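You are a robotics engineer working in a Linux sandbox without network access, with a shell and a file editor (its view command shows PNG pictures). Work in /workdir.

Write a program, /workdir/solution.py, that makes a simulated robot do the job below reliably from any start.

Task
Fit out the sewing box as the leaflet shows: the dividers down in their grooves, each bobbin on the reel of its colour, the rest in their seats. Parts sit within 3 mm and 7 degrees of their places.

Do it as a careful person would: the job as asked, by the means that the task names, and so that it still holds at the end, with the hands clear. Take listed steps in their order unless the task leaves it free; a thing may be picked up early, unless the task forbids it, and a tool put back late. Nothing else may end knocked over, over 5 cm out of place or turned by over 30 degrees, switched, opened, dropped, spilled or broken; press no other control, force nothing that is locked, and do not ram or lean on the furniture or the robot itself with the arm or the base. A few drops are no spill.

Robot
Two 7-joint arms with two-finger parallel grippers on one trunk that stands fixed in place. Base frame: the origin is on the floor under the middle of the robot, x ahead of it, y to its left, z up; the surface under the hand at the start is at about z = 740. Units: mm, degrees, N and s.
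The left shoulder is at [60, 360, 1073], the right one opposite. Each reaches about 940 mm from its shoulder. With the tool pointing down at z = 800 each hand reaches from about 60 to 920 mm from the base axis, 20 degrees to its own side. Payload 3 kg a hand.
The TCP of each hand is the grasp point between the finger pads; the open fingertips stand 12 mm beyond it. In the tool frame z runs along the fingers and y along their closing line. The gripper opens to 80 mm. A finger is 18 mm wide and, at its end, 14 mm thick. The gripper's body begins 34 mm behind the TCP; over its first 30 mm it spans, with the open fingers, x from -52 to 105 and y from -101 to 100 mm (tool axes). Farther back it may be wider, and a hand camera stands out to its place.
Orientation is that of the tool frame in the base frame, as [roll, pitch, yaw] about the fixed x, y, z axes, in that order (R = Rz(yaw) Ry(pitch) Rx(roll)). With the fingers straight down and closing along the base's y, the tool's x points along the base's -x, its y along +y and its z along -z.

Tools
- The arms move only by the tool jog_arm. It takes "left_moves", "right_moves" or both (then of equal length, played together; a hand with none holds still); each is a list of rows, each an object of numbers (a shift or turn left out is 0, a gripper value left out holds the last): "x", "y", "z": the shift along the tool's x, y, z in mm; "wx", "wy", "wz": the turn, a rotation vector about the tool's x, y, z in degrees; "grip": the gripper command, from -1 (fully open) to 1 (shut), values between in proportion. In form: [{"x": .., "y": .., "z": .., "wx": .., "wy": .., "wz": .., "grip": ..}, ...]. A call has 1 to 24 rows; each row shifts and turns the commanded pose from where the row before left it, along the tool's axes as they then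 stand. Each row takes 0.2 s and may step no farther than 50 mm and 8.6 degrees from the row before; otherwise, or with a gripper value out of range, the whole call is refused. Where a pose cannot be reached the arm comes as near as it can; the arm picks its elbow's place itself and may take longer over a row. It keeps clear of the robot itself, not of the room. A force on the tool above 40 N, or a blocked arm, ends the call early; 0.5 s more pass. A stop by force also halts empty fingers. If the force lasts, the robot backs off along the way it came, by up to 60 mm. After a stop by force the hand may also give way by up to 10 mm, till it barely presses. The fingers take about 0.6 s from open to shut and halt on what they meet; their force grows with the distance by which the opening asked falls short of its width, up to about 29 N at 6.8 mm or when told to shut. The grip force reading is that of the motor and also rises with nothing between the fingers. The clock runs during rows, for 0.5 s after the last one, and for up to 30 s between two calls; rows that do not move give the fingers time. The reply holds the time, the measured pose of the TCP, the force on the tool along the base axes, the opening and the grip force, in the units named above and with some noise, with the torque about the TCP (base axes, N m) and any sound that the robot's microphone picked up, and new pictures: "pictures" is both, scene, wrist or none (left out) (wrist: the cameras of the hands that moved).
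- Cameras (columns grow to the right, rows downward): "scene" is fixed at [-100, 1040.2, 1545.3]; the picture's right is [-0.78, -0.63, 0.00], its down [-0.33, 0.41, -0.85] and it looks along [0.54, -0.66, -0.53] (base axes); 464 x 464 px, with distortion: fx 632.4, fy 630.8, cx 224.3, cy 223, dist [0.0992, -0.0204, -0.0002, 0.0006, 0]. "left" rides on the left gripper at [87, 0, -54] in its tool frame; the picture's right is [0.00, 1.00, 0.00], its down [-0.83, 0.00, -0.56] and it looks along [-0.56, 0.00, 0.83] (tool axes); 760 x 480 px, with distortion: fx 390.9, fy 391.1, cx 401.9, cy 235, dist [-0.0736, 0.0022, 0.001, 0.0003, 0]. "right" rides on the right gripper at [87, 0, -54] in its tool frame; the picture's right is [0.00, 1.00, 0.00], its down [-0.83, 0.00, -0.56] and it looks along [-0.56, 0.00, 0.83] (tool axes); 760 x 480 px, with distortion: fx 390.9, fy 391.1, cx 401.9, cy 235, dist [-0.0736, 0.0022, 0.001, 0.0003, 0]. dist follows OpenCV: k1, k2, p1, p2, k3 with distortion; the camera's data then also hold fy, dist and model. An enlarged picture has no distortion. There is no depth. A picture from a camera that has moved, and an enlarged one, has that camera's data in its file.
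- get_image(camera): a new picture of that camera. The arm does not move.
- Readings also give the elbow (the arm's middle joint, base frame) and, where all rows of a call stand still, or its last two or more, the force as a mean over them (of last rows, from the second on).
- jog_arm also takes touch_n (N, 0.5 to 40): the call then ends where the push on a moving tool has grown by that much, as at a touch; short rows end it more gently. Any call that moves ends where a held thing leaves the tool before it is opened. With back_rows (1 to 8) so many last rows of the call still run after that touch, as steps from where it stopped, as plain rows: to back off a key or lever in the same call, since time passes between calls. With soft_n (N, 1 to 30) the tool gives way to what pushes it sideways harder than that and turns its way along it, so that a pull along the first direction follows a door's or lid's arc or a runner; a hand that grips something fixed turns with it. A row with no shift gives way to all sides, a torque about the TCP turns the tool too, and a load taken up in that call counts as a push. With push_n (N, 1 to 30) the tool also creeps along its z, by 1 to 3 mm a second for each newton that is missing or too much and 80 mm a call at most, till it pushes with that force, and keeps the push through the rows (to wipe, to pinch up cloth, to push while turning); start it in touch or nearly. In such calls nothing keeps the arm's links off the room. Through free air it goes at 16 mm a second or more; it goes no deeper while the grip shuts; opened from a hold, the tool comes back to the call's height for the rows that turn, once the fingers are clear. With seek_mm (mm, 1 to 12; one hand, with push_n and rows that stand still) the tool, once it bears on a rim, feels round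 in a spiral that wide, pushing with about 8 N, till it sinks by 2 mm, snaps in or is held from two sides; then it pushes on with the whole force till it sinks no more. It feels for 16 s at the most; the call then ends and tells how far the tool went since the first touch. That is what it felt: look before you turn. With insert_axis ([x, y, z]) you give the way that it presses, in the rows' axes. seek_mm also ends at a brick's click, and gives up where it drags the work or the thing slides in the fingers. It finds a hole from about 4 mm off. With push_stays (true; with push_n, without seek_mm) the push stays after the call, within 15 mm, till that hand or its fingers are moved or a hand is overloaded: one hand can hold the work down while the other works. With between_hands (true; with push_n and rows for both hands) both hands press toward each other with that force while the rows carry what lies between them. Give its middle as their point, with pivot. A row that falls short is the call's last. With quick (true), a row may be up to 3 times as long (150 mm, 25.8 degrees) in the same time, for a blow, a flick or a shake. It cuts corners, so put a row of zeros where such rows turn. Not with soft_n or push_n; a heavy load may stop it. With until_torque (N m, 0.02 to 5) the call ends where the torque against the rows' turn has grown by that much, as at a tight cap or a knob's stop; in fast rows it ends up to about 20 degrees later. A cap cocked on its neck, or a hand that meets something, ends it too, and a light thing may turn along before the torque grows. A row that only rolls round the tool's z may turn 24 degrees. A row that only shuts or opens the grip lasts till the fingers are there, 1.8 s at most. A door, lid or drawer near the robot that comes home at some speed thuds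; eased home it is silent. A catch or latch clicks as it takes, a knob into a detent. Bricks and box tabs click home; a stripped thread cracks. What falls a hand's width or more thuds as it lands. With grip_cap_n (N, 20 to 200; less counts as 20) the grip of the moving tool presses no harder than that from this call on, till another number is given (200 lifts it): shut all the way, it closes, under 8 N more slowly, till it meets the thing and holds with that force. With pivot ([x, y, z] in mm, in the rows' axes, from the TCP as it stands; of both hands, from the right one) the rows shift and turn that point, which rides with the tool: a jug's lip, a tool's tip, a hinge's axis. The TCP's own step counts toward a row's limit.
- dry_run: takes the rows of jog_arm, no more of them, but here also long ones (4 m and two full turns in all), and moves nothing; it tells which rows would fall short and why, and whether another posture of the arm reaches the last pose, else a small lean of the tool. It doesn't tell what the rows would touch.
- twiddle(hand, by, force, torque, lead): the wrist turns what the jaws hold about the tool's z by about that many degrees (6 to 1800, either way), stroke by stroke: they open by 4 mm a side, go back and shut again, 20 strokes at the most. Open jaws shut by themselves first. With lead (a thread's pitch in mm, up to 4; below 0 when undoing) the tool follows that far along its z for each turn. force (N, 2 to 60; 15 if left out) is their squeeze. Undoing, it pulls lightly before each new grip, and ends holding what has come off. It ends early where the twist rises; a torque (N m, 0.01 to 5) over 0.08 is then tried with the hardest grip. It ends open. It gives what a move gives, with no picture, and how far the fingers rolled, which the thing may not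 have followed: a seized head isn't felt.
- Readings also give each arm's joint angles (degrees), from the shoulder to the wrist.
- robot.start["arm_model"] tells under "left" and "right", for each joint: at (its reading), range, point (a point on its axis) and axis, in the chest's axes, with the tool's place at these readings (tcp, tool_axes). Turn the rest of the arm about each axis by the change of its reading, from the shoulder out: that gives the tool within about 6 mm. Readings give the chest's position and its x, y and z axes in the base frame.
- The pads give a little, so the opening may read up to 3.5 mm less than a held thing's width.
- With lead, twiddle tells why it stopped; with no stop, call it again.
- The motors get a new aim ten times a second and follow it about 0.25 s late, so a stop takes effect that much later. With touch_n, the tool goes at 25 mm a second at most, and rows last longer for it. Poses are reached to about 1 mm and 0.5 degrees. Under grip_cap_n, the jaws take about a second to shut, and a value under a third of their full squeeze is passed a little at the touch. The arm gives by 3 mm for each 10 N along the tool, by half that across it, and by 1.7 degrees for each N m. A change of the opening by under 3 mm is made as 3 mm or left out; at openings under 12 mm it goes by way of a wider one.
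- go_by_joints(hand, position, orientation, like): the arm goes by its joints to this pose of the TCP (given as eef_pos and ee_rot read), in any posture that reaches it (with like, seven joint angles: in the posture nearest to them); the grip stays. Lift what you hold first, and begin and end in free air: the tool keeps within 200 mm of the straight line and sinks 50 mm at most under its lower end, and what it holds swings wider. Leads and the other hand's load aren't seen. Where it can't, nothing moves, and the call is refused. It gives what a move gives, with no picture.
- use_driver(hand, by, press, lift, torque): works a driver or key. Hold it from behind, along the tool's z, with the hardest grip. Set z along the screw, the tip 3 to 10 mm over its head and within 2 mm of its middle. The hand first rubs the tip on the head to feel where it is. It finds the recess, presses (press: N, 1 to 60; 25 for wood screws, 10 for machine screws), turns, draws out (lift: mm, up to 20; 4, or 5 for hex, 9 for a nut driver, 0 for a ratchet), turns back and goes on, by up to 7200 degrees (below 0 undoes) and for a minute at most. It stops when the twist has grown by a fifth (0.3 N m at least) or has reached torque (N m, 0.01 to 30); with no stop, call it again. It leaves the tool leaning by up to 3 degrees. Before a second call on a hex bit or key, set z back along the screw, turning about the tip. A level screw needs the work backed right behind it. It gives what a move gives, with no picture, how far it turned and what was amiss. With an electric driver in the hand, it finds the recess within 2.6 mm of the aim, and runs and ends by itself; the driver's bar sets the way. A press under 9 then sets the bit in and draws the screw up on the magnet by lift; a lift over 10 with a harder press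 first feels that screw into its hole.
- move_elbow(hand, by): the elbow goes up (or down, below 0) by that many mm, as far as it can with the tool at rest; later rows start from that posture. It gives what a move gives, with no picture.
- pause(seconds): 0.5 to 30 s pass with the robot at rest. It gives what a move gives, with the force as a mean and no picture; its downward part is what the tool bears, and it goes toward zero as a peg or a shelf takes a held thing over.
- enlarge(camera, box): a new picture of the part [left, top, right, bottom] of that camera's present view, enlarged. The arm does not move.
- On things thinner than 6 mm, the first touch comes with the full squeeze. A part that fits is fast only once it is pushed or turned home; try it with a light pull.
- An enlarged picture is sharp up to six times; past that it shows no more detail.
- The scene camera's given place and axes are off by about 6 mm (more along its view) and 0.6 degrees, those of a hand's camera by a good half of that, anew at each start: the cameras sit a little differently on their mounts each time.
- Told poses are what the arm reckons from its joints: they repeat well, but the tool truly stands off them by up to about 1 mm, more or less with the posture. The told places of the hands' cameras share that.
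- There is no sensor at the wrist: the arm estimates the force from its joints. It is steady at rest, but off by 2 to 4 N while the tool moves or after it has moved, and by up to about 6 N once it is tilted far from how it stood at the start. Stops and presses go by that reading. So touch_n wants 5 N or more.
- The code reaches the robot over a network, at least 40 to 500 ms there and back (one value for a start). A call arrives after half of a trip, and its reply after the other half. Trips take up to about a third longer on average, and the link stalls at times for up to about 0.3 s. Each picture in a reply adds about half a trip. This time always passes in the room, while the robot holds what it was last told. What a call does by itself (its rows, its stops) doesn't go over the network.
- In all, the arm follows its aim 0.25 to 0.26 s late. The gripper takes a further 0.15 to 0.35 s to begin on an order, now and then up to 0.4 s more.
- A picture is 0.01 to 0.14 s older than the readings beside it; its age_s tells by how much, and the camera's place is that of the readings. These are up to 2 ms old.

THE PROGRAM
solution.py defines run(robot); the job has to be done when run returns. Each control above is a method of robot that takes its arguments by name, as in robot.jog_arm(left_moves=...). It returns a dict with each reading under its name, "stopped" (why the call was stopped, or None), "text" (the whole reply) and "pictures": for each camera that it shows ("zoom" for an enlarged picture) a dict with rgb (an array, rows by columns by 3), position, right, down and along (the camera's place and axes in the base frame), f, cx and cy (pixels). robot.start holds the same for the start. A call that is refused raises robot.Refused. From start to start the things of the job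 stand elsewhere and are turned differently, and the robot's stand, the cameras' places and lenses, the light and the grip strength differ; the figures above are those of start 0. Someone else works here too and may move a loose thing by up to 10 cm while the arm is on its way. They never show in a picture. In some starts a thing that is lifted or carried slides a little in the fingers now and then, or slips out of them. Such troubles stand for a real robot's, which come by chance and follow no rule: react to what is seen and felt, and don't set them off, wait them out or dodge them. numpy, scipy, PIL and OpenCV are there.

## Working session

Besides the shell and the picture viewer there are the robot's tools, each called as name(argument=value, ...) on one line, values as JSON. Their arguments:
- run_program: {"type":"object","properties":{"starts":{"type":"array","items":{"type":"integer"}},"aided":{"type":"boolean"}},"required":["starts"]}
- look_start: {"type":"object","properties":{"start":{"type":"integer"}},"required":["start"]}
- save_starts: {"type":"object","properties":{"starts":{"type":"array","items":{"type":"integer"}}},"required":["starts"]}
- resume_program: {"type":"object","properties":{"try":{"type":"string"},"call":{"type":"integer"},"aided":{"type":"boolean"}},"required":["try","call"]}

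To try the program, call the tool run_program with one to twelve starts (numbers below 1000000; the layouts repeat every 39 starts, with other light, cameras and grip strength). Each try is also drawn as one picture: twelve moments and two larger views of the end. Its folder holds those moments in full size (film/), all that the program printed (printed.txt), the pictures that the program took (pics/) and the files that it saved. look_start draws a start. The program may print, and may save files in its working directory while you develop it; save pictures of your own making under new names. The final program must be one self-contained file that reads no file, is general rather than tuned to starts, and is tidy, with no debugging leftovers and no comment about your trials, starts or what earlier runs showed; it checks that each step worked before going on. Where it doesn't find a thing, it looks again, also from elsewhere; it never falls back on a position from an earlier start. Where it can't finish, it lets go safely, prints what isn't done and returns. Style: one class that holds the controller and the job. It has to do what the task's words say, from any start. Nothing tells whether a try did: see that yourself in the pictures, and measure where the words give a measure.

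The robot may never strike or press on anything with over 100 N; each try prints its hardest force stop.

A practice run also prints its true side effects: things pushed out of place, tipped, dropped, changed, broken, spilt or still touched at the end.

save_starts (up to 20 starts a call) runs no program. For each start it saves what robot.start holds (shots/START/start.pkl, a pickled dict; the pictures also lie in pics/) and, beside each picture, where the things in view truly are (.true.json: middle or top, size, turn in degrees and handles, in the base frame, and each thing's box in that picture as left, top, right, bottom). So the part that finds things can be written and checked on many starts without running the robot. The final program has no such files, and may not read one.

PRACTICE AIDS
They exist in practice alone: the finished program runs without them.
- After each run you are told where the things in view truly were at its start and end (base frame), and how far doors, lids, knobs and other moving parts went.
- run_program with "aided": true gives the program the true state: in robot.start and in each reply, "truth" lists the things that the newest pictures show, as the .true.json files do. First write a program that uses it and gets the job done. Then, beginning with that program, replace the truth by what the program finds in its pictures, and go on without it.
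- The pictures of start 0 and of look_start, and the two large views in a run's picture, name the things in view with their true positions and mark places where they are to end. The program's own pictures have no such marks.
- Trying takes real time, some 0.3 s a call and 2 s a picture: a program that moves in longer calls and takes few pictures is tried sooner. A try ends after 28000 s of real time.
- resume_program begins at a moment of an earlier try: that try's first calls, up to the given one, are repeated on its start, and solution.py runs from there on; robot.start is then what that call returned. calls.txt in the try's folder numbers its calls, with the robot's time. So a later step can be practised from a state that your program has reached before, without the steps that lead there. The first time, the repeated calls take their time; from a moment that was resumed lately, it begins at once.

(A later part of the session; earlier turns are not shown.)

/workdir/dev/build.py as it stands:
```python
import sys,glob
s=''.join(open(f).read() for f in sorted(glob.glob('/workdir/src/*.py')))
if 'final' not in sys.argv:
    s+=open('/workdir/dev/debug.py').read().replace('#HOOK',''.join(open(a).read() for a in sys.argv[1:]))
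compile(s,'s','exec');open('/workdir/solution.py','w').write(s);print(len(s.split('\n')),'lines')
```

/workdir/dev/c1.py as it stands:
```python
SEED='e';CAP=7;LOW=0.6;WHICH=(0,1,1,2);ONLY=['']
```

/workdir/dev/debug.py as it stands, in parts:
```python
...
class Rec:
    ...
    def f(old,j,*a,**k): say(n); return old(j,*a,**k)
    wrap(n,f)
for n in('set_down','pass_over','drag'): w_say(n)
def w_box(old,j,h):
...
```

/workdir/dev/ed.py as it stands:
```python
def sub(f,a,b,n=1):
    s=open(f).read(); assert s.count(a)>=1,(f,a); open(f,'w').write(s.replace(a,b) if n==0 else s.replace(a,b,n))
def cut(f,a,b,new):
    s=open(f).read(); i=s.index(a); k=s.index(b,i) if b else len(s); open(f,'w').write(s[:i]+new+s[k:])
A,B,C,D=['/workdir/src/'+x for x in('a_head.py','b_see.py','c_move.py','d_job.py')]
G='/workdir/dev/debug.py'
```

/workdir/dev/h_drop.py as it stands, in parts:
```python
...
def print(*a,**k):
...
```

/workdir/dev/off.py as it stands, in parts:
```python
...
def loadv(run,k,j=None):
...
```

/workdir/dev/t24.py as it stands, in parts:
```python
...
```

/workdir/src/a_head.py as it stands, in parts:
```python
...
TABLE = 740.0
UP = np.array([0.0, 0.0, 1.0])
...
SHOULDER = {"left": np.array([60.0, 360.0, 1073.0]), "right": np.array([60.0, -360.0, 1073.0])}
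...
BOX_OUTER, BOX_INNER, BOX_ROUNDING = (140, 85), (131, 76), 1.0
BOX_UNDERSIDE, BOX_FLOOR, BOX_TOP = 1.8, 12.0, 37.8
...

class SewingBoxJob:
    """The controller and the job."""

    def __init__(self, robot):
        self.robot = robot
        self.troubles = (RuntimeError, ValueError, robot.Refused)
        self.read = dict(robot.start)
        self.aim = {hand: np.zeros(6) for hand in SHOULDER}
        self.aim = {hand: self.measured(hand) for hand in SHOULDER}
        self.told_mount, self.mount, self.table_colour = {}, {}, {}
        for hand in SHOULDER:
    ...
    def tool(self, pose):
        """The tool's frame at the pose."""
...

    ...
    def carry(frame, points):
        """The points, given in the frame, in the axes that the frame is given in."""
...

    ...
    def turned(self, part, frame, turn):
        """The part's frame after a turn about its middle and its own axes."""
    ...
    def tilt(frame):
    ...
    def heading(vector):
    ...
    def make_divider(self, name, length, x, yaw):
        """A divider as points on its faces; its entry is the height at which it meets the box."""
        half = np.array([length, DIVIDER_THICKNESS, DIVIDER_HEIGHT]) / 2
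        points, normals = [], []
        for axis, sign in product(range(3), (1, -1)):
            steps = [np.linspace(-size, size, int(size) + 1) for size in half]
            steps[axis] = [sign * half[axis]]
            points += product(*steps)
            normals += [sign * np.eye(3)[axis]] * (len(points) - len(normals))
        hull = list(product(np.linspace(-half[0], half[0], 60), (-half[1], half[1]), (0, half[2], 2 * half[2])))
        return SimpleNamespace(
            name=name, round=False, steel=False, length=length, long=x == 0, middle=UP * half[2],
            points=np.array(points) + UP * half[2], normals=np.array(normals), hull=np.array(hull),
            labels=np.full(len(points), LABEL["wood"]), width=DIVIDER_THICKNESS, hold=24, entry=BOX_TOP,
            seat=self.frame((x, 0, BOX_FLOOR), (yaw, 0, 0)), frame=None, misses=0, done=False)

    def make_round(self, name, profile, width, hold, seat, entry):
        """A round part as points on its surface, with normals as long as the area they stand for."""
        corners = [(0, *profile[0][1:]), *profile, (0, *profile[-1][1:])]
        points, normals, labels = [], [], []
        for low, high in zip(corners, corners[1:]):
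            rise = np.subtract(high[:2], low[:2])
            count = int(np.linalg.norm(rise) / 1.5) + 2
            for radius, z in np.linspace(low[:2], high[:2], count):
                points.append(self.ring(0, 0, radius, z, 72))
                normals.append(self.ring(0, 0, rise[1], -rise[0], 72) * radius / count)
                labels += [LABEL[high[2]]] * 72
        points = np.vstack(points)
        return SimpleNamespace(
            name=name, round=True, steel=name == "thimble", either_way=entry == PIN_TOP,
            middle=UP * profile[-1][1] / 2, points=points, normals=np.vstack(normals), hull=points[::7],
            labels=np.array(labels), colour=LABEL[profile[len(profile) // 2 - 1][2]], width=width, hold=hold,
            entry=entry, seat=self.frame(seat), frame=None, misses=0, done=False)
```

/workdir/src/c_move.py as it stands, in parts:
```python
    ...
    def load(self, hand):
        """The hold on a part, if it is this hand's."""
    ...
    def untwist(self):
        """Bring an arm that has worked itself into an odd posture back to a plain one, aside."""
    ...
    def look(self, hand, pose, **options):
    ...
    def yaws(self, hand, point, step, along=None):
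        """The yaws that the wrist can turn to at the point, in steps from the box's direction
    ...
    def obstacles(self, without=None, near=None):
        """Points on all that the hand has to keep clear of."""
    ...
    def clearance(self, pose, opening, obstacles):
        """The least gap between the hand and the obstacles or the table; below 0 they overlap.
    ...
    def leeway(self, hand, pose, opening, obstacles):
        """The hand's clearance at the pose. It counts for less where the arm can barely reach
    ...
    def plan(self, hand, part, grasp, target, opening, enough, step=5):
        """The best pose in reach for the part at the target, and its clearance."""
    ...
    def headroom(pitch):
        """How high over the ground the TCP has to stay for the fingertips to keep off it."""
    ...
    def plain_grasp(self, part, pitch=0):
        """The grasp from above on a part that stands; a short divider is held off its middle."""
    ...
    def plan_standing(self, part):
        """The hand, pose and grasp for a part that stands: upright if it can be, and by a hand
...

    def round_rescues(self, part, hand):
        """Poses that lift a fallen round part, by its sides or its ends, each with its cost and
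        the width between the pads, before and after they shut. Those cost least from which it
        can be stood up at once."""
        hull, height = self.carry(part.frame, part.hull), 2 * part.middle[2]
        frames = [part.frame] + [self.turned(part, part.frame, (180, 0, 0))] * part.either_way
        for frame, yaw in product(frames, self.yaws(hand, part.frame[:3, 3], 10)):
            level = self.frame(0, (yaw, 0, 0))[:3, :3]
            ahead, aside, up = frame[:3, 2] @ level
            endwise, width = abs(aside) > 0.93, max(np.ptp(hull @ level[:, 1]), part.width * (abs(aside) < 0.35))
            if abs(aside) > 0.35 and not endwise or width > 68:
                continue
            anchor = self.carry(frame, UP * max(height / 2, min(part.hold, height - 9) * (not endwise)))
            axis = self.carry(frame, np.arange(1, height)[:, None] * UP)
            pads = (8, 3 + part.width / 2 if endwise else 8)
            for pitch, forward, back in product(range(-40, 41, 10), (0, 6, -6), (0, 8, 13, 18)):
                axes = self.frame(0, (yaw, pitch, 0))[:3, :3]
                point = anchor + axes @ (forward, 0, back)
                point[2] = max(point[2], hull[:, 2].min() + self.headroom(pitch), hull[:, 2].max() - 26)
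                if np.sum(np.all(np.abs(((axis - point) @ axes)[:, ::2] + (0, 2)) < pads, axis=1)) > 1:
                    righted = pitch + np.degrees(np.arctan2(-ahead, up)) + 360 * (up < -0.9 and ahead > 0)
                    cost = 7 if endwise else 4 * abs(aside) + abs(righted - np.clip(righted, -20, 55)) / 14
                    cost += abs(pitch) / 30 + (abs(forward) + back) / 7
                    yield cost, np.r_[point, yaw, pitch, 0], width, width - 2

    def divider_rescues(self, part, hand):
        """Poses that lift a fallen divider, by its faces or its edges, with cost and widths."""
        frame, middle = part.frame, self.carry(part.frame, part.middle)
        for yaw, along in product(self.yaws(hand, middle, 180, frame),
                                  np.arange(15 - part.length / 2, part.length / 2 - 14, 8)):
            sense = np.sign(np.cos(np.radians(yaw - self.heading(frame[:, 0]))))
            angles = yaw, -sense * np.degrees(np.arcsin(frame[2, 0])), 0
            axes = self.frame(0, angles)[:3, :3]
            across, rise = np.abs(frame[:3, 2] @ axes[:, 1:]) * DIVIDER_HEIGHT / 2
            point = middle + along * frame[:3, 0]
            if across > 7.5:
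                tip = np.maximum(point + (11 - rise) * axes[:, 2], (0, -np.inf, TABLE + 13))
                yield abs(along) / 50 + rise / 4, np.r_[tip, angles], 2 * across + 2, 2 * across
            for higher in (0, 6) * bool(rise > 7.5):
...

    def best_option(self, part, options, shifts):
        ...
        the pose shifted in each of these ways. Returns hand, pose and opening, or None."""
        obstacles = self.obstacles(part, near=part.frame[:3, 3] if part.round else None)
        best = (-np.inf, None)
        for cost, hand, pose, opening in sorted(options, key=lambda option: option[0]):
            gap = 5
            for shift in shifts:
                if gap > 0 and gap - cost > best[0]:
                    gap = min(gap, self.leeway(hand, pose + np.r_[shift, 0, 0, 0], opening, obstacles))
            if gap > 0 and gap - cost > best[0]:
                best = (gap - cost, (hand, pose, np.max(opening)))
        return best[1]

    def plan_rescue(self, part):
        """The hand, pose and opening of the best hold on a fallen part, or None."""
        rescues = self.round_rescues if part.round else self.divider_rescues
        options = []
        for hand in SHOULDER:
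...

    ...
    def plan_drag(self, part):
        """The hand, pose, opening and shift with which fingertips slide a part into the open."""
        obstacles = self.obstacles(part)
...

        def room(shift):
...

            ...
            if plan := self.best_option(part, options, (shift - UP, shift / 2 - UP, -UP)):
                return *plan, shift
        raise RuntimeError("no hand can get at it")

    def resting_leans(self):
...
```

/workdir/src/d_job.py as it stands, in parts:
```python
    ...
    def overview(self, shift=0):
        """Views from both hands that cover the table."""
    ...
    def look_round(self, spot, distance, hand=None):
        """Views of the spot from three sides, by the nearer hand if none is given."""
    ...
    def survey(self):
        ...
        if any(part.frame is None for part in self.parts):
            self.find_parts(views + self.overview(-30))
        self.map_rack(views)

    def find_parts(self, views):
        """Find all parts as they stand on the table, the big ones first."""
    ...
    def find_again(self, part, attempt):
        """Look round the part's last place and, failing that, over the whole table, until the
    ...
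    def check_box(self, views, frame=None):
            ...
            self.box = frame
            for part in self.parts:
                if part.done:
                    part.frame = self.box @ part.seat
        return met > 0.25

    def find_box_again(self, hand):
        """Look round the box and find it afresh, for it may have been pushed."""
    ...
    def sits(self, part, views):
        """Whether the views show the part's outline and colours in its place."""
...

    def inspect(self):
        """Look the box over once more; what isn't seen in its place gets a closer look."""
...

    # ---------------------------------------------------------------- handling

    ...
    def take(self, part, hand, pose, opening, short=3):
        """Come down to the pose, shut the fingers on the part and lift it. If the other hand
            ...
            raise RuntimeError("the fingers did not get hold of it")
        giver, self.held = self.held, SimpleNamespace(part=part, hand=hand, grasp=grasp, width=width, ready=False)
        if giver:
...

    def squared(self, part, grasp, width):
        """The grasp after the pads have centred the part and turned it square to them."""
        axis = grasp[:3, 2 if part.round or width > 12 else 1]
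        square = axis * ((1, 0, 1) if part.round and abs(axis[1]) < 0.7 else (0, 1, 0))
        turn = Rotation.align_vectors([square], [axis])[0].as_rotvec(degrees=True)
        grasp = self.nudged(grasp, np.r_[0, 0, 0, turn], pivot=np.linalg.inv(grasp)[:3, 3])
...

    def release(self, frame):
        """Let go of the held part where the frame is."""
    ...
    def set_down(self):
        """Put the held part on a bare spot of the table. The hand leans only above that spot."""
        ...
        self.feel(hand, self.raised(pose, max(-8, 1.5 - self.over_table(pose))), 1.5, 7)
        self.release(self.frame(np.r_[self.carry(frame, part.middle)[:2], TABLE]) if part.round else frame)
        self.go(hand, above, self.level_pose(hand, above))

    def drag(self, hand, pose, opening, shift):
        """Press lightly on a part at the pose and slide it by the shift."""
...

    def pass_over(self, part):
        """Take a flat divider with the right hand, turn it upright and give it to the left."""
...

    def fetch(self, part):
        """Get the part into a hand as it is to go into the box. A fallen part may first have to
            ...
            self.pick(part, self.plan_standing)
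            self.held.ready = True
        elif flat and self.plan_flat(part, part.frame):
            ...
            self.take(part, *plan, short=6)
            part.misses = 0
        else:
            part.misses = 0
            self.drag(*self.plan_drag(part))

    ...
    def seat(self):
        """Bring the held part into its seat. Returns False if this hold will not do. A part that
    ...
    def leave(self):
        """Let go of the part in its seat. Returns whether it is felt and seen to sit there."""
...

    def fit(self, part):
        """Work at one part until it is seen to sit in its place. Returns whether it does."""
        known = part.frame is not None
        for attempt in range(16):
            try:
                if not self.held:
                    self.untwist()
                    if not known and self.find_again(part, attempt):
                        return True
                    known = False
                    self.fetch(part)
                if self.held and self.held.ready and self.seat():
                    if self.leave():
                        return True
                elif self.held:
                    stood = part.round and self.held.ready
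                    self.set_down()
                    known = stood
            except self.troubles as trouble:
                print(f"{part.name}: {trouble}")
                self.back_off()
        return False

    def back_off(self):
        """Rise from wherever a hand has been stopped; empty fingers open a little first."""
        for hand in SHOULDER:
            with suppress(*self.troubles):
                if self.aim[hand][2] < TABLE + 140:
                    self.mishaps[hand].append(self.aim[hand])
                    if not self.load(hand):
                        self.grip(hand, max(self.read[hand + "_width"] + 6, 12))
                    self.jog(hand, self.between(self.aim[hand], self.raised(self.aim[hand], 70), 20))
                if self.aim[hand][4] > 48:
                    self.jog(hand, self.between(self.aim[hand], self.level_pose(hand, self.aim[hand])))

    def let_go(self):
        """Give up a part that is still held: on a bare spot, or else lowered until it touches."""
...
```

View /workdir/pics/a.png

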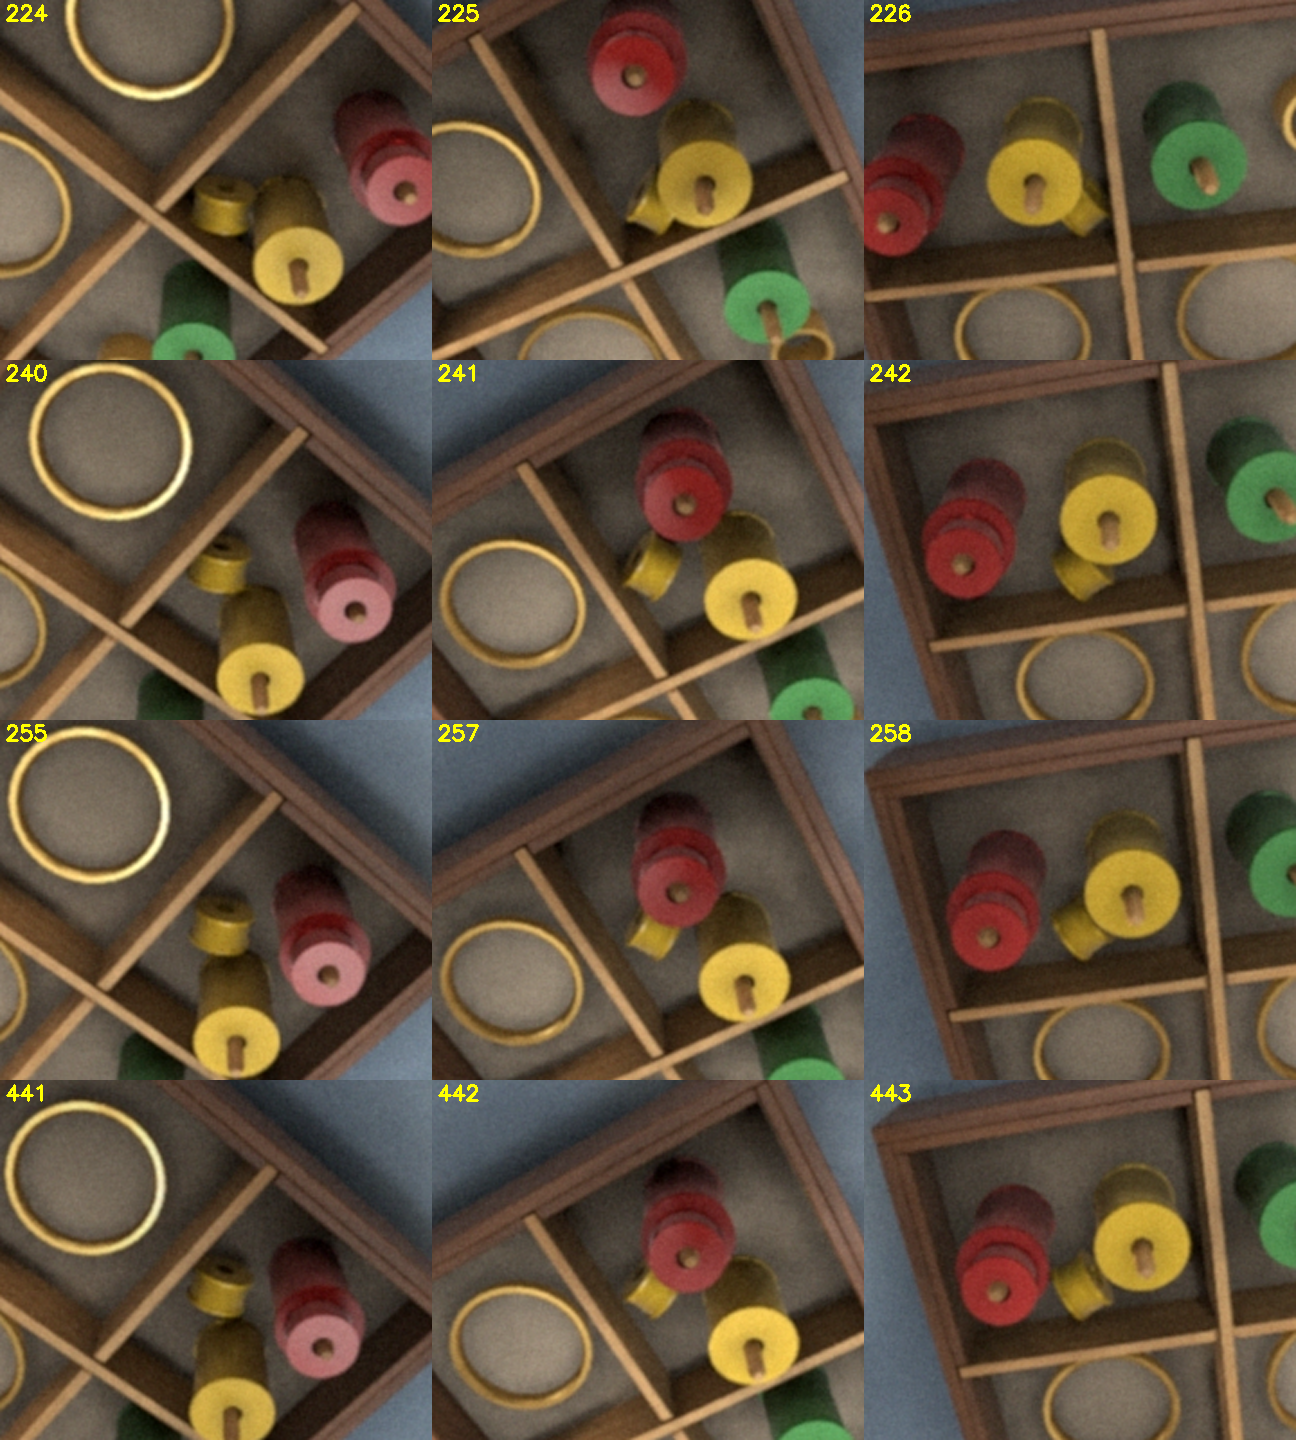

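```bash
cd /workdir && cat dev/t27.py; cat dev/h_drop.py; cat dev/off.py; nproc
```

```text
from t24 import *
import collections
from scipy.spatial import KDTree
rng=np.random.default_rng(int(sys.argv[1]));C=collections.Counter();t0=time.time()
runs=[r.split('/')[-1] for r in glob.glob('/workdir/runs/028*')];J={}
for n in range(int(sys.argv[2])):
    run=runs[rng.integers(len(runs))]
    if run not in J:
        j,_=loadv(run,2);st,j.table,j.room,j.clutter=pickle.load(open(sorted(glob.glob(f'/workdir/runs/{run}/s[0-9]*.pkl'))[0],'rb'));J[run]=j,st
    j,st=J[run];j.box=st['box'];j.mount=st['mount'];k=rng.integers(3,17);p=j.parts[k]
    for i,q in enumerate(j.parts): q.done=i<k;q.frame=j.box@q.seat if q.done else st['parts'][q.name][0]
    inside=rng.random()<.6;ob=j.obstacles(p);ob=np.vstack([ob]+[j.carry(q.frame,q.points[::3]) for q in j.parts if q.done]);T=KDTree(ob[:,:2][ob[:,2]>740+(13 if inside else 1)])
    from scipy.spatial import Delaunay
    for _ in range(3000):
        ang=(rng.uniform(0,360),rng.choice([0,90,90,180] if 'tube' not in p.name else [90]),0);f=j.frame(0,ang);f[2,3]=740+12*inside-j.carry(f,p.hull)[:,2].min()
        xy=rng.uniform(-1,1,2)*((125,70) if inside else (175,120))
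        if not inside and (abs(xy)<(145,90)).all(): continue
        f[:2,3]+=j.carry(j.box,np.r_[xy,0])[:2]-j.carry(f,p.middle)[:2];P=j.carry(f,p.points[::3])[:,:2];d=T.query(P)[0].min()
        if 1.2<d<(4 if rng.random()<.9 else 99): break
    else: continue
    p.frame=f;t=time.time()
    r='stand' if j.tilt(f)<6 and j.plan_standing(p) else 'rescue' if (pl:=j.plan_rescue(p)) else None
    if not r:
        try: h,pose,o,sh=j.plan_drag(p);r='drag';print('   ',pose[4],o,j.box[:3,:3].T@sh)
        except RuntimeError: r='none'
    C[p.name.split()[-1],'in' if inside else 'out',r]+=1
    if r not in('stand','rescue'): print(p.name,xy.round(),round((ang[0]-j.heading(j.box[:,0]))%360),ang[1],r,round(time.time()-t,1))
for k in sorted(C): print(k,C[k])
print(time.time()-t0)
# practice hook: let go of chosen parts in mid-carry
import random
DROPS={}; STORY=[]
def w_travel(old,j,hand,goal,**k):
    h=j.load(hand)
    if h and h.part.name in DROPS and sys._getframe(2).f_code.co_name=='look' and np.linalg.norm((goal-j.aim[hand])[:2])>60 and h.ready:
        share=DROPS.pop(h.part.name);a=j.aim[hand].copy();a[2]=max(TABLE+PIN_TOP+h.part.hold+(15 if h.part.round else 22),a[2]);b=goal.copy();b[2]=a[2]
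        j.go(hand,a);way=[j.drawn_in(hand,p) for p in j.between(a,a+(b-a)*share,35)]
        n=max(len(way)-3,0)
        if n: j.jog(hand,way[:n])
        note('DROP',h.part.name,round(share,2));j.jog(hand,way[n:],opening=min(h.width+12,80))
        h.part.frame=j.frame(np.r_[j.aim[hand][:2],TABLE-50]);j.held=None
        raise RuntimeError('dropped')
    return old(j,hand,goal,**k)
wrap('travel',w_travel)
_print=print
def print(*a,**k):
    if 'file' in k: return _print(*a,**k)
    s=' '.join(map(str,a)).split(': ')[-1]
    if s!='dropped': STORY.append(s[:26])
def say(*a): note(*a); a[0]=='by joints' or STORY.append(' '.join(map(str,a)).replace('first ','').replace('second ','').replace(' divider','').replace('  ! ','!')[:28])
class Enough(Exception): pass
def w_fit2(old,j,p):
    try: return old(j,p)
    except Enough: return False
wrap('fit',w_fit2)
def w_again2(old,j,p,a):
    if a>CAP: raise Enough
    try: return old(j,p,a)
    finally:
        if p.frame is not None:
            m=j.carry(np.linalg.inv(j.box),j.carry(p.frame,p.middle));STORY.append('@%d,%d,%d/%d'%(*m,j.tilt(p.frame)))
wrap('find_again',w_again2)
def w_run(old,j):
    rng=random.Random(str(j.read['left_eef_pos'])+SEED)
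    global WHICH
    if isinstance(WHICH,tuple): WHICH=[p.name for n,(a,b) in zip(WHICH,((0,3),(3,8),(8,13),(13,17))) for p in rng.sample(j.parts[a:b],n)]
    for p in j.parts:
        if any(w in p.name for w in WHICH): DROPS[p.name]=rng.uniform(LOW,1)
    j.survey()
    for p in j.parts:
        if not any(w in p.name for w in ONLY) or p.name.endswith('bobbin') and not j.parts[j.parts.index(p)-5].done: continue
        STORY.clear();n=R.n;p.done=j.fit(p)
        if p.done: p.frame=j.box@p.seat
        if STORY or not p.done: _print(f'#{n}',p.name,'ok' if p.done else 'FAIL',R.n-n,' '.join(STORY)[:200])
        if not p.done: break
    STORY.clear()
wrap('run',w_run)
import sys,glob,pickle,time,numpy as np,cv2
np.set_printoptions(precision=2,suppress=True,linewidth=200)
src=''.join(open(f).read() for f in sorted(glob.glob('/workdir/src/*.py')))
S={};exec(compile(src,'core','exec'),S);globals().update({k:v for k,v in S.items() if not k.startswith('__')})
allt=pickle.load(open('/workdir/allt.pkl','rb'))
def job(s):
    return SewingBoxJob(SimpleNamespace(Refused=KeyError,start=pickle.load(open(f'/workdir/shots/{s%39}/start.pkl','rb'))))
def view8(j,s,k):
    h,p,r=pickle.load(open(f'/workdir/runs/008_start{s}/p{k:02d}.pkl','rb'));j.read.update(r);return j.make_view(h,p)
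PAL=np.array([(90,120,150),(220,220,210),(200,160,100),(90,50,30),(230,30,30),(240,120,190),(110,40,200),(40,160,255),(0,190,170),(40,170,40),(250,230,0)],np.uint8)
from PIL import Image, ImageDraw
def loadv(run,k,j=None):
    h,p,r,st=pickle.load(open(f'/workdir/runs/{run}/v{k:03d}.pkl','rb'));p['rgb']=cv2.imdecode(p['rgb'],1)
    if j is None:
        j=job(0)
        for a in('aim','mount','told_mount','table_colour','box'): setattr(j,a,st[a])
        for q in j.parts: q.frame,q.done=st['parts'][q.name]
        j.P={q.name:q for q in j.parts}
        if st['held']: j.held=SimpleNamespace(part=j.P[st['held'][0]],grasp=st['held'][1])
        ss=sorted(glob.glob(f'/workdir/runs/{run}/s*.pkl'))
        ss=[s for s in ss if 'solution' not in s]
        if ss: _,j.table,j.room,j.clutter=pickle.load(open(ss[0],'rb'))
    j.read.update(r);v=j.make_view(h,p);v.rgb=p['rgb'];return j,v
def over(j,v,pts,size=500,centre=None,half=None,extra=()):
    """crop round the points, with them drawn"""
    u=j.project(v,pts)[j.visible(v,pts)]
    c=(u.min(0)+u.max(0))/2 if centre is None else np.array(centre,float);half=half or (u.max(0)-u.min(0)).max()/2+15
    k=size/2/half;A=np.array([[-k,0,size/2+k*c[0]],[0,-k,size/2+k*c[1]]]);im=cv2.warpAffine(v.rgb,A,(size,size),flags=cv2.INTER_CUBIC)
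    for P,col in((pts,(255,255,0)),*extra):
        for q in j.project(v,P)[j.visible(v,P)]@A[:,:2].T+A[:,2]: cv2.circle(im,(int(q[0]*16),int(q[1]*16)),20,col,-1,cv2.LINE_AA,4)
    return im
def sheet(ims,cols):
    ims=list(ims)+[ims[0]*0]*(-len(ims)%cols)
    Image.fromarray(np.vstack([np.hstack(ims[i:i+cols]) for i in range(0,len(ims),cols)])).save('/workdir/pics/a.png')
def epts(j,p,v,f): return j.carry(f,j.part_edges(p)(v,f,j.carry(np.linalg.inv(f),j.camera(v)[:3,3]))[:,:3])
def dif(a,b,ax=np.eye(3)): return np.r_[ax.T@(b-a)[:3,3],ax.T@Rotation.from_matrix(b[:3,:3]@a[:3,:3].T).as_rotvec(degrees=True)]
2
```

```bash
cd /workdir && cp -r src src_v9 && PYTHONPATH=dev python3 - <<'E'
from ed import *
cut(C,'''    def round_rescues(self, part, hand):''','''    def divider_rescues''','''    def round_rescues(self, part, hand):
        """Poses that lift a fallen round part, each with its cost and the width between the pads,
        before and after they shut. Those by its sides cost least from which it can be stood up
        at once; then come those by its ends, and last those aslant, where the pads turn it."""
        hull, height = self.carry(part.frame, part.hull), 2 * part.middle[2]
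        frames = [part.frame] + [self.turned(part, part.frame, (180, 0, 0))] * part.either_way
        for frame, yaw in product(frames, self.yaws(hand, part.frame[:3, 3], 10)):
            level = self.frame(0, (yaw, 0, 0))[:3, :3]
            ahead, aside, up = frame[:3, 2] @ level
            sidewise, endwise = abs(aside) < 0.35, abs(aside) > 0.93
            width = max(np.ptp(hull @ level[:, 1]), part.width * sidewise)
            if width > 68 or not sidewise and frame is not part.frame:
                continue
            shut = width - 2 if sidewise or endwise else min(height, part.width) - 2
            anchor = self.carry(frame, UP * max(height / 2, min(part.hold, height - 9) * sidewise))
            axis = self.carry(frame, np.arange(1, height)[:, None] * UP)
            pads = 3 + part.width / 2 if endwise else 8
            for pitch, forward, back in product(range(-40, 41, 10), (0, 6, -6, 11, -11), (0, 8, 13, 18)):
                axes = self.frame(0, (yaw, pitch, 0))[:3, :3]
                point = anchor + axes @ (forward, 0, back)
                point[2] = max(point[2], hull[:, 2].min() + self.headroom(pitch), hull[:, 2].max() - 26)
                off_pads = np.linalg.norm(((axis - point) @ axes)[:, ::2] + (0, 2), 2 if endwise else np.inf, axis=1)
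                if np.sum(off_pads < pads) > 1 and (endwise or abs(forward) < 8):
                    righted = pitch + np.degrees(np.arctan2(-ahead, up)) + 360 * (up < -0.9 and ahead > 0)
                    awkward = 4 * abs(aside) + abs(righted - np.clip(righted, -20, 55)) / 14
                    cost = (awkward if sidewise else 7 if endwise else 11) + abs(pitch) / 30
                    yield cost + (abs(forward) + back) / 7, np.r_[point, yaw, pitch, 0], width, shut

''')
E
cat > dev/t50.py <<'E'
from t24 import *
import collections
from scipy.spatial import KDTree
rng=np.random.default_rng(int(sys.argv[1]));C=collections.Counter();t0=time.time()
runs=[r.split('/')[-1] for r in glob.glob('/workdir/runs/038*')];J={}
lo,hi=int(sys.argv[3]),int(sys.argv[4])
for n in range(int(sys.argv[2])):
    run=runs[rng.integers(len(runs))]
    if run not in J:
        j,_=loadv(run,2);st,j.table,j.room,j.clutter=pickle.load(open(sorted(glob.glob(f'/workdir/runs/{run}/s[0-9]*.pkl'))[0],'rb'));J[run]=j,st
    j,st=J[run];j.box=st['box'];j.mount=st['mount'];k=rng.integers(lo,hi);p=j.parts[k]
    for i,q in enumerate(j.parts): q.done=i<k;q.frame=j.box@q.seat if q.done else st['parts'][q.name][0]
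    ob=j.obstacles(p);ob=np.vstack([ob]+[j.carry(q.frame,q.points[::3]) for q in j.parts if q.done]);T=KDTree(ob[:,:2][ob[:,2]>753])
    for _ in range(3000):
        ang=(rng.uniform(0,360),rng.choice([0,90,90,180] if 'tube' not in p.name else [90]),0);f=j.frame(0,ang);f[2,3]=752-j.carry(f,p.hull)[:,2].min()
        xy=rng.uniform(-1,1,2)*(125,70)
        if xy[1]<0 and rng.random()<.5: continue
        f[:2,3]+=j.carry(j.box,np.r_[xy,0])[:2]-j.carry(f,p.middle)[:2];P=j.carry(f,p.points[::3])[:,:2];d=T.query(P)[0].min()
        if 1.2<d<(4 if rng.random()<.9 else 99): break
    else: continue
    p.frame=f;t=time.time()
    def able():
        if j.tilt(p.frame)<6 and j.plan_standing(p): return 'stand'
        pl=j.plan_rescue(p)
        if pl:
            a=abs(j.tool(pl[1])[:3,1]@p.frame[:3,2]);return 'side' if a<.35 else 'end' if a>.93 else 'oblique'
    def dragged():
        try: pl=j.plan_drag(p)
        except RuntimeError: pl=None
        if not pl: return 'nodrag'
        p.frame=f.copy();p.frame[:3,3]+=pl[3];r=able();p.frame=f
        return 'drag+'+str(r)
    r=able()
    if not r:
        r=dragged()
        if r in('nodrag','drag+None'):
            near=[q for q in j.parts if q.done and q.round and np.linalg.norm((q.frame[:3,3]-j.carry(f,p.middle))[:2])<65]
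            if near:
                for q in near: q.frame=None;q.done=False
                r+=' out:'+(able() or dragged())
    C[p.name.split()[-1],r]+=1
    if 'drag' in r: print(p.name,xy.round(),round((ang[0]-j.heading(j.box[:,0]))%360),ang[1],r,round(time.time()-t,1),flush=True)
for k in sorted(C): print(k,C[k])
print(time.time()-t0)
E
cd dev && (OMP_NUM_THREADS=1 timeout 550 python3 t50.py 1 40 8 13 > /tmp/o1 2>&1 & OMP_NUM_THREADS=1 timeout 550 python3 t50.py 2 50 3 8 > /tmp/o2 2>&1; wait); cat /tmp/o1 /tmp/o2
```

```text
red bobbin [-102.   14.] 306 0 drag+side 16.1
yellow bobbin [116. -33.] 319 180 drag+side 21.4
red bobbin [-98.  62.] 124 0 drag+None out:side 52.8
yellow bobbin [-106.   61.] 263 90 drag+None out:drag+side 17.7
yellow bobbin [-110.   15.] 17 0 drag+side 33.0
yellow bobbin [-68.  14.] 90 180 drag+side 19.0
blue bobbin [12. 21.] 76 90 drag+side 15.0
purple bobbin [-74.  63.] 263 90 drag+None out:drag+None 39.0
red bobbin [83. 64.] 30 0 drag+side 34.7
blue bobbin [-119.   14.] 299 0 drag+None out:drag+None 52.4
purple bobbin [104.  11.] 84 90 drag+side 19.4
purple bobbin [19. 17.] 306 90 drag+oblique 29.1
blue bobbin [117. -60.] 128 90 drag+side 15.8
yellow bobbin [77. 64.] 241 0 drag+side 19.4
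blue reel [106.  22.] 177 90 drag+None 16.5
blue reel [ 81. -19.] 186 90 drag+end 14.2
('reel', 'drag+None') 1
('reel', 'drag+end') 1
('reel', 'end') 3
('reel', 'side') 26
('reel', 'stand') 19
113.06136798858643
```

```bash
cd /workdir && PYTHONPATH=dev python3 - <<'E'
from ed import *
sub(A,'''            seat=self.frame((x, 0, BOX_FLOOR), (yaw, 0, 0)), frame=None, misses=0, done=False)''','''            seat=self.frame((x, 0, BOX_FLOOR), (yaw, 0, 0)), **UNTOUCHED)''')
sub(A,'''entry=entry, seat=self.frame(seat), frame=None, misses=0, done=False)''','''entry=entry, seat=self.frame(seat), **UNTOUCHED)''')
sub(A,'''

class SewingBoxJob:''','''
# A part's state: where it was last, whether that is known well enough to reach for it, the
# failed grasps and the drags on it since it fell, and whether it sits in its place.
UNTOUCHED = {"frame": None, "known": False, "misses": 0, "drags": 0, "done": False}


class SewingBoxJob:''')
sub(C,'''        """The hand, pose, opening and shift with which fingertips slide a part into the open."""''','''        """The hand, pose, opening and shift with which fingertips slide a part into the open, or None."""''')
sub(C,'''                return *plan, shift
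        raise RuntimeError("no hand can get at it")
''','''                return *plan, shift
        return None
''')
sub(D,'''            self.find_parts(views + self.overview(-30))
''','''            self.find_parts(views + self.overview(-30))
        for part in self.parts:
            part.known = part.frame is not None
''')
cut(D,'''    def inspect(self):''','''    # ---------------------------------------------------------------- handling''','''    def in_box(self, part):
        return np.all(np.abs(self.carry(np.linalg.inv(self.box) @ part.frame, part.middle)[:2]) < BOX_OUTER)

    def on_top(self, part):
        """The seated parts that rest on this one."""
        return [other for other in self.parts if other.done and other.seat[2, 3] > part.seat[2, 3]
                and np.allclose(other.seat[:2, 3], part.seat[:2, 3])]

    def inspect(self):
        """Look the box over once more; what isn't seen in its place gets a closer look. A bobbin
        in its place shows that the reel under it is in place, too."""
        views = self.look_round(self.box[:3, 3], 340, "left")
        for part in self.parts[::-1]:
            if part.done and not self.on_top(part) and not self.sits(part, views):
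                part.done = self.sits(part, self.look_round(part.frame[:3, 3], 290))

''')
sub(D,'''        square = axis * ((1, 0, 1) if part.round and abs(axis[1]) < 0.7 else (0, 1, 0))
''','''        nearer_height = abs(width + 2 - 2 * part.middle[2]) < abs(width + 2 - part.width)
        sidewise = part.round and abs(axis[1]) < (0.35 if nearer_height else 0.93)
        square = axis * ((1, 0, 1) if sidewise else (0, 1, 0))
''')
sub(D,'''        """The grasp after the pads have centred the part and turned it square to them."""''','''        """The grasp after the pads have centred the part and turned it square to them. Which way
        a slanting part has turned shows in the width."""''')
sub(D,'''        self.release(self.frame(np.r_[self.carry(frame, part.middle)[:2], TABLE]) if part.round else frame)
''','''        part.known = part.round and self.held.upright
        self.release(self.frame(np.r_[self.carry(frame, part.middle)[:2], TABLE]) if part.round else frame)
''')
sub(D,"ready=False","upright=False")
sub(D,"self.held.ready = True","self.held.upright = True",0)
sub(D,'''    def pass_over(self, part):''','''    def take_out(self, part):
        """Lift a round part off its seat, after what rests on it, and stand it on the table."""
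        for upper in self.on_top(part):
            self.take_out(upper)
        opening = part.width + 7
        for pitch, hand in product((0, 15, 30), SHOULDER):
            gap, pose = self.plan(hand, part, self.plain_grasp(part, pitch), part.frame, (part.width, opening), 4)
            if gap > 0:
                part.done = False
                self.take(part, hand, pose, opening)
                self.held.upright = True
                self.set_down()
                return
        raise RuntimeError(f"the {part.name} is in the way")

    def loosen(self, part):
        """Slide a part that no hand can take toward the open. Where that can't be done or hasn't
        helped, the nearest seated part has to make room for a while."""
        def distance(other):
            return np.linalg.norm((other.frame[:3, 3] - self.carry(part.frame, part.middle))[:2])

        near = [other for other in self.parts if other.done and other.round and distance(other) < 60]
        hemmed_in = near and self.in_box(part)
        part.misses, part.drags = 0, part.drags + 1
        if (part.drags < 3 or not hemmed_in) and (plan := self.plan_drag(part)):
            self.drag(*plan)
        elif hemmed_in:
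            part.drags = 0
            self.take_out(min(near, key=distance))
        else:
            raise RuntimeError("no hand can get at it")

    def pass_over(self, part):''')
sub(D,'''            part.misses = 0
            self.drag(*self.plan_drag(part))
''','''            self.loosen(part)
''')
cut(D,'''    def fit(self, part):''','''    def back_off''','''    def fit(self, part):
        """Work at one part until it is seen to sit in its place. Returns whether it does. Parts
        that were taken out to get at it go back in before it."""
        earlier = self.parts[:[other.name for other in self.parts].index(part.name)]
        for attempt in range(24):
            try:
                if not self.held:
                    self.untwist()
                    if not part.known and self.find_again(part, attempt):
                        return True
                    part.known = False
                    if not self.in_box(part) and not self.fit_all(earlier):
                        return False
                    self.fetch(part)
                if self.held and self.held.upright and all(other.done for other in earlier) and self.seat():
                    if self.leave():
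                        return True
                elif self.held:
                    self.set_down()
            except self.troubles as trouble:
                print(f"{part.name}: {trouble}")
                self.back_off()
        return False

    def fit_all(self, parts):
        """Fit in their order those of the parts that are not in yet. Returns whether all are."""
        for part in parts:
            part.done = part.done or self.fit(part)
            if not part.done:
                return False
            part.frame = self.box @ part.seat
        return True

''')
sub(D,'''            for part in self.parts:
                part.done = self.fit(part)
                if not part.done:
                    break
                part.frame = self.box @ part.seat
            self.let_go()''','''            self.fit_all(self.parts)
            self.let_go()''')
sub('/workdir/dev/h_drop.py','h.ready','h.upright')
E
grep -n "ready" src/*.py dev/debug.py; python3 dev/build.py final; python3 dev/lint.py;  awk 'length>115 {print FILENAME": "FNR": "length": "$0}' src/*.py
```

```text
1696 lines
unused methods set()
unknown self attrs set()
unused globals set()
box_edges unused {'frame', 'view'} missing set()
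src/c_move.py: 309: 117:                 off_pads = np.linalg.norm(((axis - point) @ axes)[:, ::2] + (0, 2), 2 if endwise else np.inf, axis=1)
src/d_job.py: 194: 116:         giver, self.held = self.held, SimpleNamespace(part=part, hand=hand, grasp=grasp, width=width, upright=False)
```

```bash
cd /workdir && PYTHONPATH=dev python3 - <<'E'
from ed import *
sub(C,'''                off_pads = np.linalg.norm(((axis - point) @ axes)[:, ::2] + (0, 2), 2 if endwise else np.inf, axis=1)
                if np.sum(off_pads < pads) > 1 and (endwise or abs(forward) < 8):
''','''                on_pads = ((axis - point) @ axes)[:, ::2] + (0, 2)
                within = np.linalg.norm(on_pads, 2 if endwise else np.inf, axis=1) < pads
                if within.sum() > 1 and (endwise or abs(forward) < 8):
''')
sub(D,'''        giver, self.held = self.held, SimpleNamespace(part=part, hand=hand, grasp=grasp, width=width, upright=False)
''','''        giver = self.held
        self.held = SimpleNamespace(part=part, hand=hand, grasp=grasp, width=width, upright=False)
''')
cut(C,'''        obstacles = self.obstacles(part, near=part.frame[:3, 3] if part.round else None)
        best = (-np.inf, None)''','''    def plan_rescue''','''        obstacles = self.obstacles(part, near=part.frame[:3, 3] if part.round else None)
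        close = obstacles[np.linalg.norm((obstacles - self.carry(part.frame, part.middle))[:, :2], axis=1) < 40]
        best = (-np.inf, None)
        for cost, hand, pose, opening in sorted(options, key=lambda option: option[0]):
            gap, enough = 5, max(0, best[0] + cost)
            poses = [pose + np.r_[shift, 0, 0, 0] for shift in shifts] * (gap > enough)
            if all(self.clearance(shifted, opening, close) > enough for shifted in poses):
                for shifted in poses:
                    if gap > enough:
                        gap = min(gap, self.leeway(hand, shifted, opening, obstacles))
                if gap > enough:
                    best = (gap - cost, (hand, pose, np.max(opening)))
        return best[1]

''')
E
cd dev && OMP_NUM_THREADS=1 timeout 550 python3 -m cProfile -s tottime t50.py 1 8 8 13 | head -40
```

```text
         2410397 function calls (2395190 primitive calls) in 3.600 seconds

   Ordered by: internal time

   ncalls  tottime  percall  cumtime  percall filename:lineno(function)
     8611    1.194    0.000    2.139    0.000 core:942(clearance)
   106858    0.328    0.000    0.328    0.000 {method 'reduce' of 'numpy.ufunc' objects}
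    27311    0.306    0.000    0.467    0.000 _linalg.py:2623(norm)
    22444    0.241    0.000    0.344    0.000 core:101(frame)
    23540    0.197    0.000    0.294    0.000 _index_tricks_impl.py:344(__getitem__)
     4897    0.157    0.000    0.611    0.000 core:1048(round_rescues)
   127881    0.125    0.000    0.125    0.000 {built-in method numpy.array}
    67/64    0.066    0.001    0.070    0.001 {built-in method _imp.create_dynamic}
    13680    0.048    0.000    0.049    0.000 core:997(headroom)
   348489    0.044    0.000    0.045    0.000 {built-in method builtins.isinstance}
        1    0.038    0.038    2.413    2.413 core:1094(best_option)
    22471    0.032    0.000    0.045    0.000 _twodim_base_impl.py:176(eye)
      377    0.029    0.000    0.029    0.000 {built-in method marshal.loads}
   234022    0.028    0.000    0.028    0.000 {method 'append' of 'list' objects}
    64036    0.026    0.000    0.026    0.000 {built-in method builtins.abs}
       60    0.025    0.000    0.025    0.000 {built-in method builtins.compile}
    17249    0.024    0.000    0.064    0.000 fromnumeric.py:69(_wrapreduction)
     8619    0.023    0.000    0.171    0.000 core:108(tool)
      746    0.021    0.000    0.021    0.000 {method 'read' of '_io.BufferedReader' objects}
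    45096    0.019    0.000    0.060    0.000 __init__.py:164(match)
    45968    0.019    0.000    0.062    0.000 __init__.py:330(_compile)
     8644    0.018    0.000    0.050    0.000 shape_base.py:220(vstack)
    45888    0.015    0.000    0.015    0.000 {method 'match' of 're.Pattern' objects}
    18902    0.015    0.000    0.015    0.000 {built-in method numpy.asanyarray}
    35985    0.014    0.000    0.014    0.000 {built-in method builtins.getattr}
    33631    0.013    0.000    0.140    0.000 {method 'max' of 'numpy.ndarray' objects}
    30919    0.013    0.000    0.069    0.000 {method 'min' of 'numpy.ndarray' objects}
111171/109843    0.012    0.000    0.012    0.000 {built-in method builtins.len}
      242    0.011    0.000    0.011    0.000 {built-in method builtins.eval}
     8644    0.011    0.000    0.030    0.000 shape_base.py:80(atleast_2d)
    17217    0.010    0.000    2.147    0.000 core:1103(<genexpr>)
        1    0.010    0.010    3.051    3.051 core:1111(plan_rescue)
     1404    0.009    0.000    0.043    0.000 core:144(ring)
        1    0.009    0.009    0.022    0.022 core:201(make_palette)
     1607    0.009    0.000    0.013    0.000 function_base.py:26(linspace)
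```

```bash
cd /workdir && PYTHONPATH=dev python3 - <<'E'
from ed import *
cut(C,'''        best = (-np.inf, None)
        for cost, hand, pose, opening in sorted(options''','''    def plan_rescue''','''        best = (-np.inf, None)
        for cost, hand, pose, opening in sorted(options, key=lambda option: option[0]):
            needed = max(0, best[0] + cost)
            if needed >= 5:
                break
            poses = [pose + np.r_[shift, 0, 0, 0] for shift in shifts]
            if all(self.clearance(shifted, opening, close) > needed for shifted in poses):
                gap = min(5, *(self.leeway(hand, shifted, opening, obstacles) for shifted in poses))
                if gap > needed:
                    best = (gap - cost, (hand, pose, np.max(opening)))
        return best[1]

''')
E
cd dev; OMP_NUM_THREADS=1 python3 t50.py 1 8 8 13 2>&1 | tail
```

```text
red bobbin [-102.   14.] 306 0 drag+side 7.8
('bobbin', 'drag+side') 1
('bobbin', 'end') 2
('bobbin', 'oblique') 2
('bobbin', 'side') 3
24.407469272613525
```

```bash
cd /workdir && sed -i "s/for n in('set_down','pass_over','drag'): w_say(n)/for n in('set_down','pass_over','drag','take_out'): w_say(n)/" dev/debug.py && sed -i "s/' '.join(STORY)\[:200\]/' '.join(STORY).replace('set_down','sd')[:330]/" dev/h_drop.py && echo "SEED='f';CAP=11;LOW=0.85;WHICH=['red bobbin','yellow bobbin','purple bobbin'];ONLY=['divider','reel','bobbin']" > dev/c1.py; python3 dev/build.py dev/h_drop.py dev/c1.py
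```

```text
1856 lines
```

run_program(starts=[36,3], aided=true)

```text
start 36: the program ran to its end; ended at 1580 s after 416 calls; force stops 0; side effects: none; picture: runs/041_start36/film.png
truly, at the start (base frame, mm): sewing box middle [511.0, 183.0, 774.0], turned 5.0 degrees; long divider middle [735.0, 452.0, 759.0], turned -19.0 degrees; short divider middle [723.0, 418.0, 759.0], turned -19.0 degrees; short divider middle [712.0, 383.0, 759.0], turned -19.0 degrees; red cotton reel middle [569.0, -131.0, 760.0], turned 174.0 degrees; red bobbin middle [767.0, 170.0, 746.0], turned -150.0 degrees; yellow cotton reel middle [792.0, -156.0, 760.0], turned -2.0 degrees; yellow bobbin middle [782.0, -270.0, 746.0], turned -12.0 degrees; green cotton reel middle [547.0, -70.0, 760.0], turned -121.0 degrees; green bobbin middle [870.0, -141.0, 746.0], turned -49.0 degrees; blue cotton reel middle [677.0, -86.0, 760.0], turned -179.0 degrees; blue bobbin middle [645.0, -203.0, 746.0], turned 83.0 degrees; purple cotton reel middle [645.0, -38.0, 760.0], turned 155.0 degrees; purple bobbin middle [712.0, 78.0, 746.0], turned 126.0 degrees; needle tube middle [728.0, -66.0, 772.0], turned -9.0 degrees; round tape measure middle [567.0, -230.0, 750.0], turned -35.0 degrees
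truly, at the end (base frame, mm): sewing box middle [511.0, 183.0, 774.0], turned 5.0 degrees; long divider middle [511.0, 183.0, 765.0], turned 5.0 degrees; blue cotton reel middle [575.0, 228.0, 772.0], turned -164.0 degrees; blue bobbin middle [575.0, 229.0, 798.0], turned 118.0 degrees; purple cotton reel middle [617.0, 232.0, 772.0], turned -180.0 degrees; purple bobbin middle [666.0, 145.0, 746.0], turned 127.0 degrees; needle tube middle [728.0, -66.0, 772.0], turned -9.0 degrees; round tape measure middle [567.0, -230.0, 750.0], turned -35.0 degrees; tomato pincushion middle [426.0, -9.0, 762.0], turned 135.0 degrees; steel thimble middle [482.0, -240.0, 752.0], turned 85.0 degrees; leaflet middle [932.0, 116.0, 873.0], turned -92.0 degrees; felt carrot middle [463.0, -569.0, 798.0], turned -90.0 degrees; divider holder middle [723.0, 418.0, 747.0], turned -109.0 degrees; blue picket middle [562.0, -574.0, 791.0], turned -90.0 degrees; blue picket middle [606.0, -574.0, 791.0], turned -90.0 degrees; carrot holder middle [463.0, -625.0, 750.0], turned -90.0 degrees
#129 red bobbin ok 50 @-8,18,17/0 sd @-23,-141,5/0
#179 yellow bobbin ok 64 @-31,-25,21/25 drag @-16,-31,21/22 sd @-23,-141,5/0
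#266 purple bobbin FAIL 150 @150,-51,5/0 it is not where it was @150,-51,5/0 it is not where it was @150,-51,5/0 it is not where it was @150,-51,5/0 it is not where it was @150,-51,5/0 it is not where it was @150,-51,5/0 it is not where it was @150,-51,5/0 it is not where it was @150,-51,5/0 it is not where it was @150,-51,5/0 it is not where it was @150,-

start 3: the program ran to its end; ended at 891 s after 298 calls; force stops 0; side effects: none; picture: runs/041_start3/film.png
truly, at the start (base frame, mm): sewing box middle [452.0, 262.0, 774.0], turned 23.0 degrees; long divider middle [527.0, 519.0, 759.0], turned -6.0 degrees; short divider middle [523.0, 483.0, 759.0], turned -6.0 degrees; short divider middle [520.0, 448.0, 759.0], turned -6.0 degrees; red cotton reel middle [705.0, 44.0, 760.0], turned 142.0 degrees; red bobbin middle [451.0, -139.0, 746.0], turned -144.0 degrees; yellow cotton reel middle [703.0, 273.0, 760.0], turned -173.0 degrees; yellow bobbin middle [407.0, 52.0, 746.0], turned 129.0 degrees; green cotton reel middle [509.0, 46.0, 760.0], turned 49.0 degrees; green bobbin middle [500.0, -90.0, 746.0], turned -9.0 degrees; blue cotton reel middle [698.0, -111.0, 760.0], turned 144.0 degrees; blue bobbin middle [353.0, 2.0, 746.0], turned 122.0 degrees; purple cotton reel middle [613.0, 68.0, 760.0], turned -130.0 degrees; purple bobbin middle [731.0, 169.0, 746.0], turned 63.0 degrees; needle tube middle [744.0, -156.0, 772.0], turned 19.0 degrees; round tape measure middle [311.0, 81.0, 750.0], turned 153.0 degrees
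truly, at the end (base frame, mm): sewing box middle [452.0, 262.0, 774.0], turned 23.0 degrees; long divider middle [452.0, 262.0, 765.0], turned 23.0 degrees; short divider middle [411.0, 245.0, 765.0], turned -67.0 degrees; short divider middle [494.0, 279.0, 765.0], turned -67.0 degrees; red cotton reel middle [336.0, 256.0, 772.0], turned 177.0 degrees; red bobbin middle [337.0, 257.0, 798.0], turned -58.0 degrees; yellow cotton reel middle [375.0, 272.0, 772.0], turned -158.0 degrees; yellow bobbin middle [375.0, 272.0, 798.0], turned 178.0 degrees; green cotton reel middle [419.0, 291.0, 772.0], turned 89.0 degrees; green bobbin middle [418.0, 292.0, 798.0], turned 21.0 degrees; blue cotton reel middle [500.0, 325.0, 772.0], turned -26.0 degrees; blue bobbin middle [500.0, 325.0, 798.0], turned 162.0 degrees; purple cotton reel middle [538.0, 341.0, 772.0], turned -95.0 degrees; purple bobbin middle [538.0, 341.0, 798.0], turned -68.0 degrees; needle tube middle [744.0, -156.0, 772.0], turned 19.0 degrees; round tape measure middle [311.0, 81.0, 750.0], turned 153.0 degrees
#134 red bobbin ok 48 @-99,-35,17/0 sd @15,-138,5/0
#182 yellow bobbin ok 50 @-86,-43,17/0 sd @15,-138,5/0
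#257 purple bobbin ok 41 @165,-36,5/0 it is not where it was @165,-36,5/0
```

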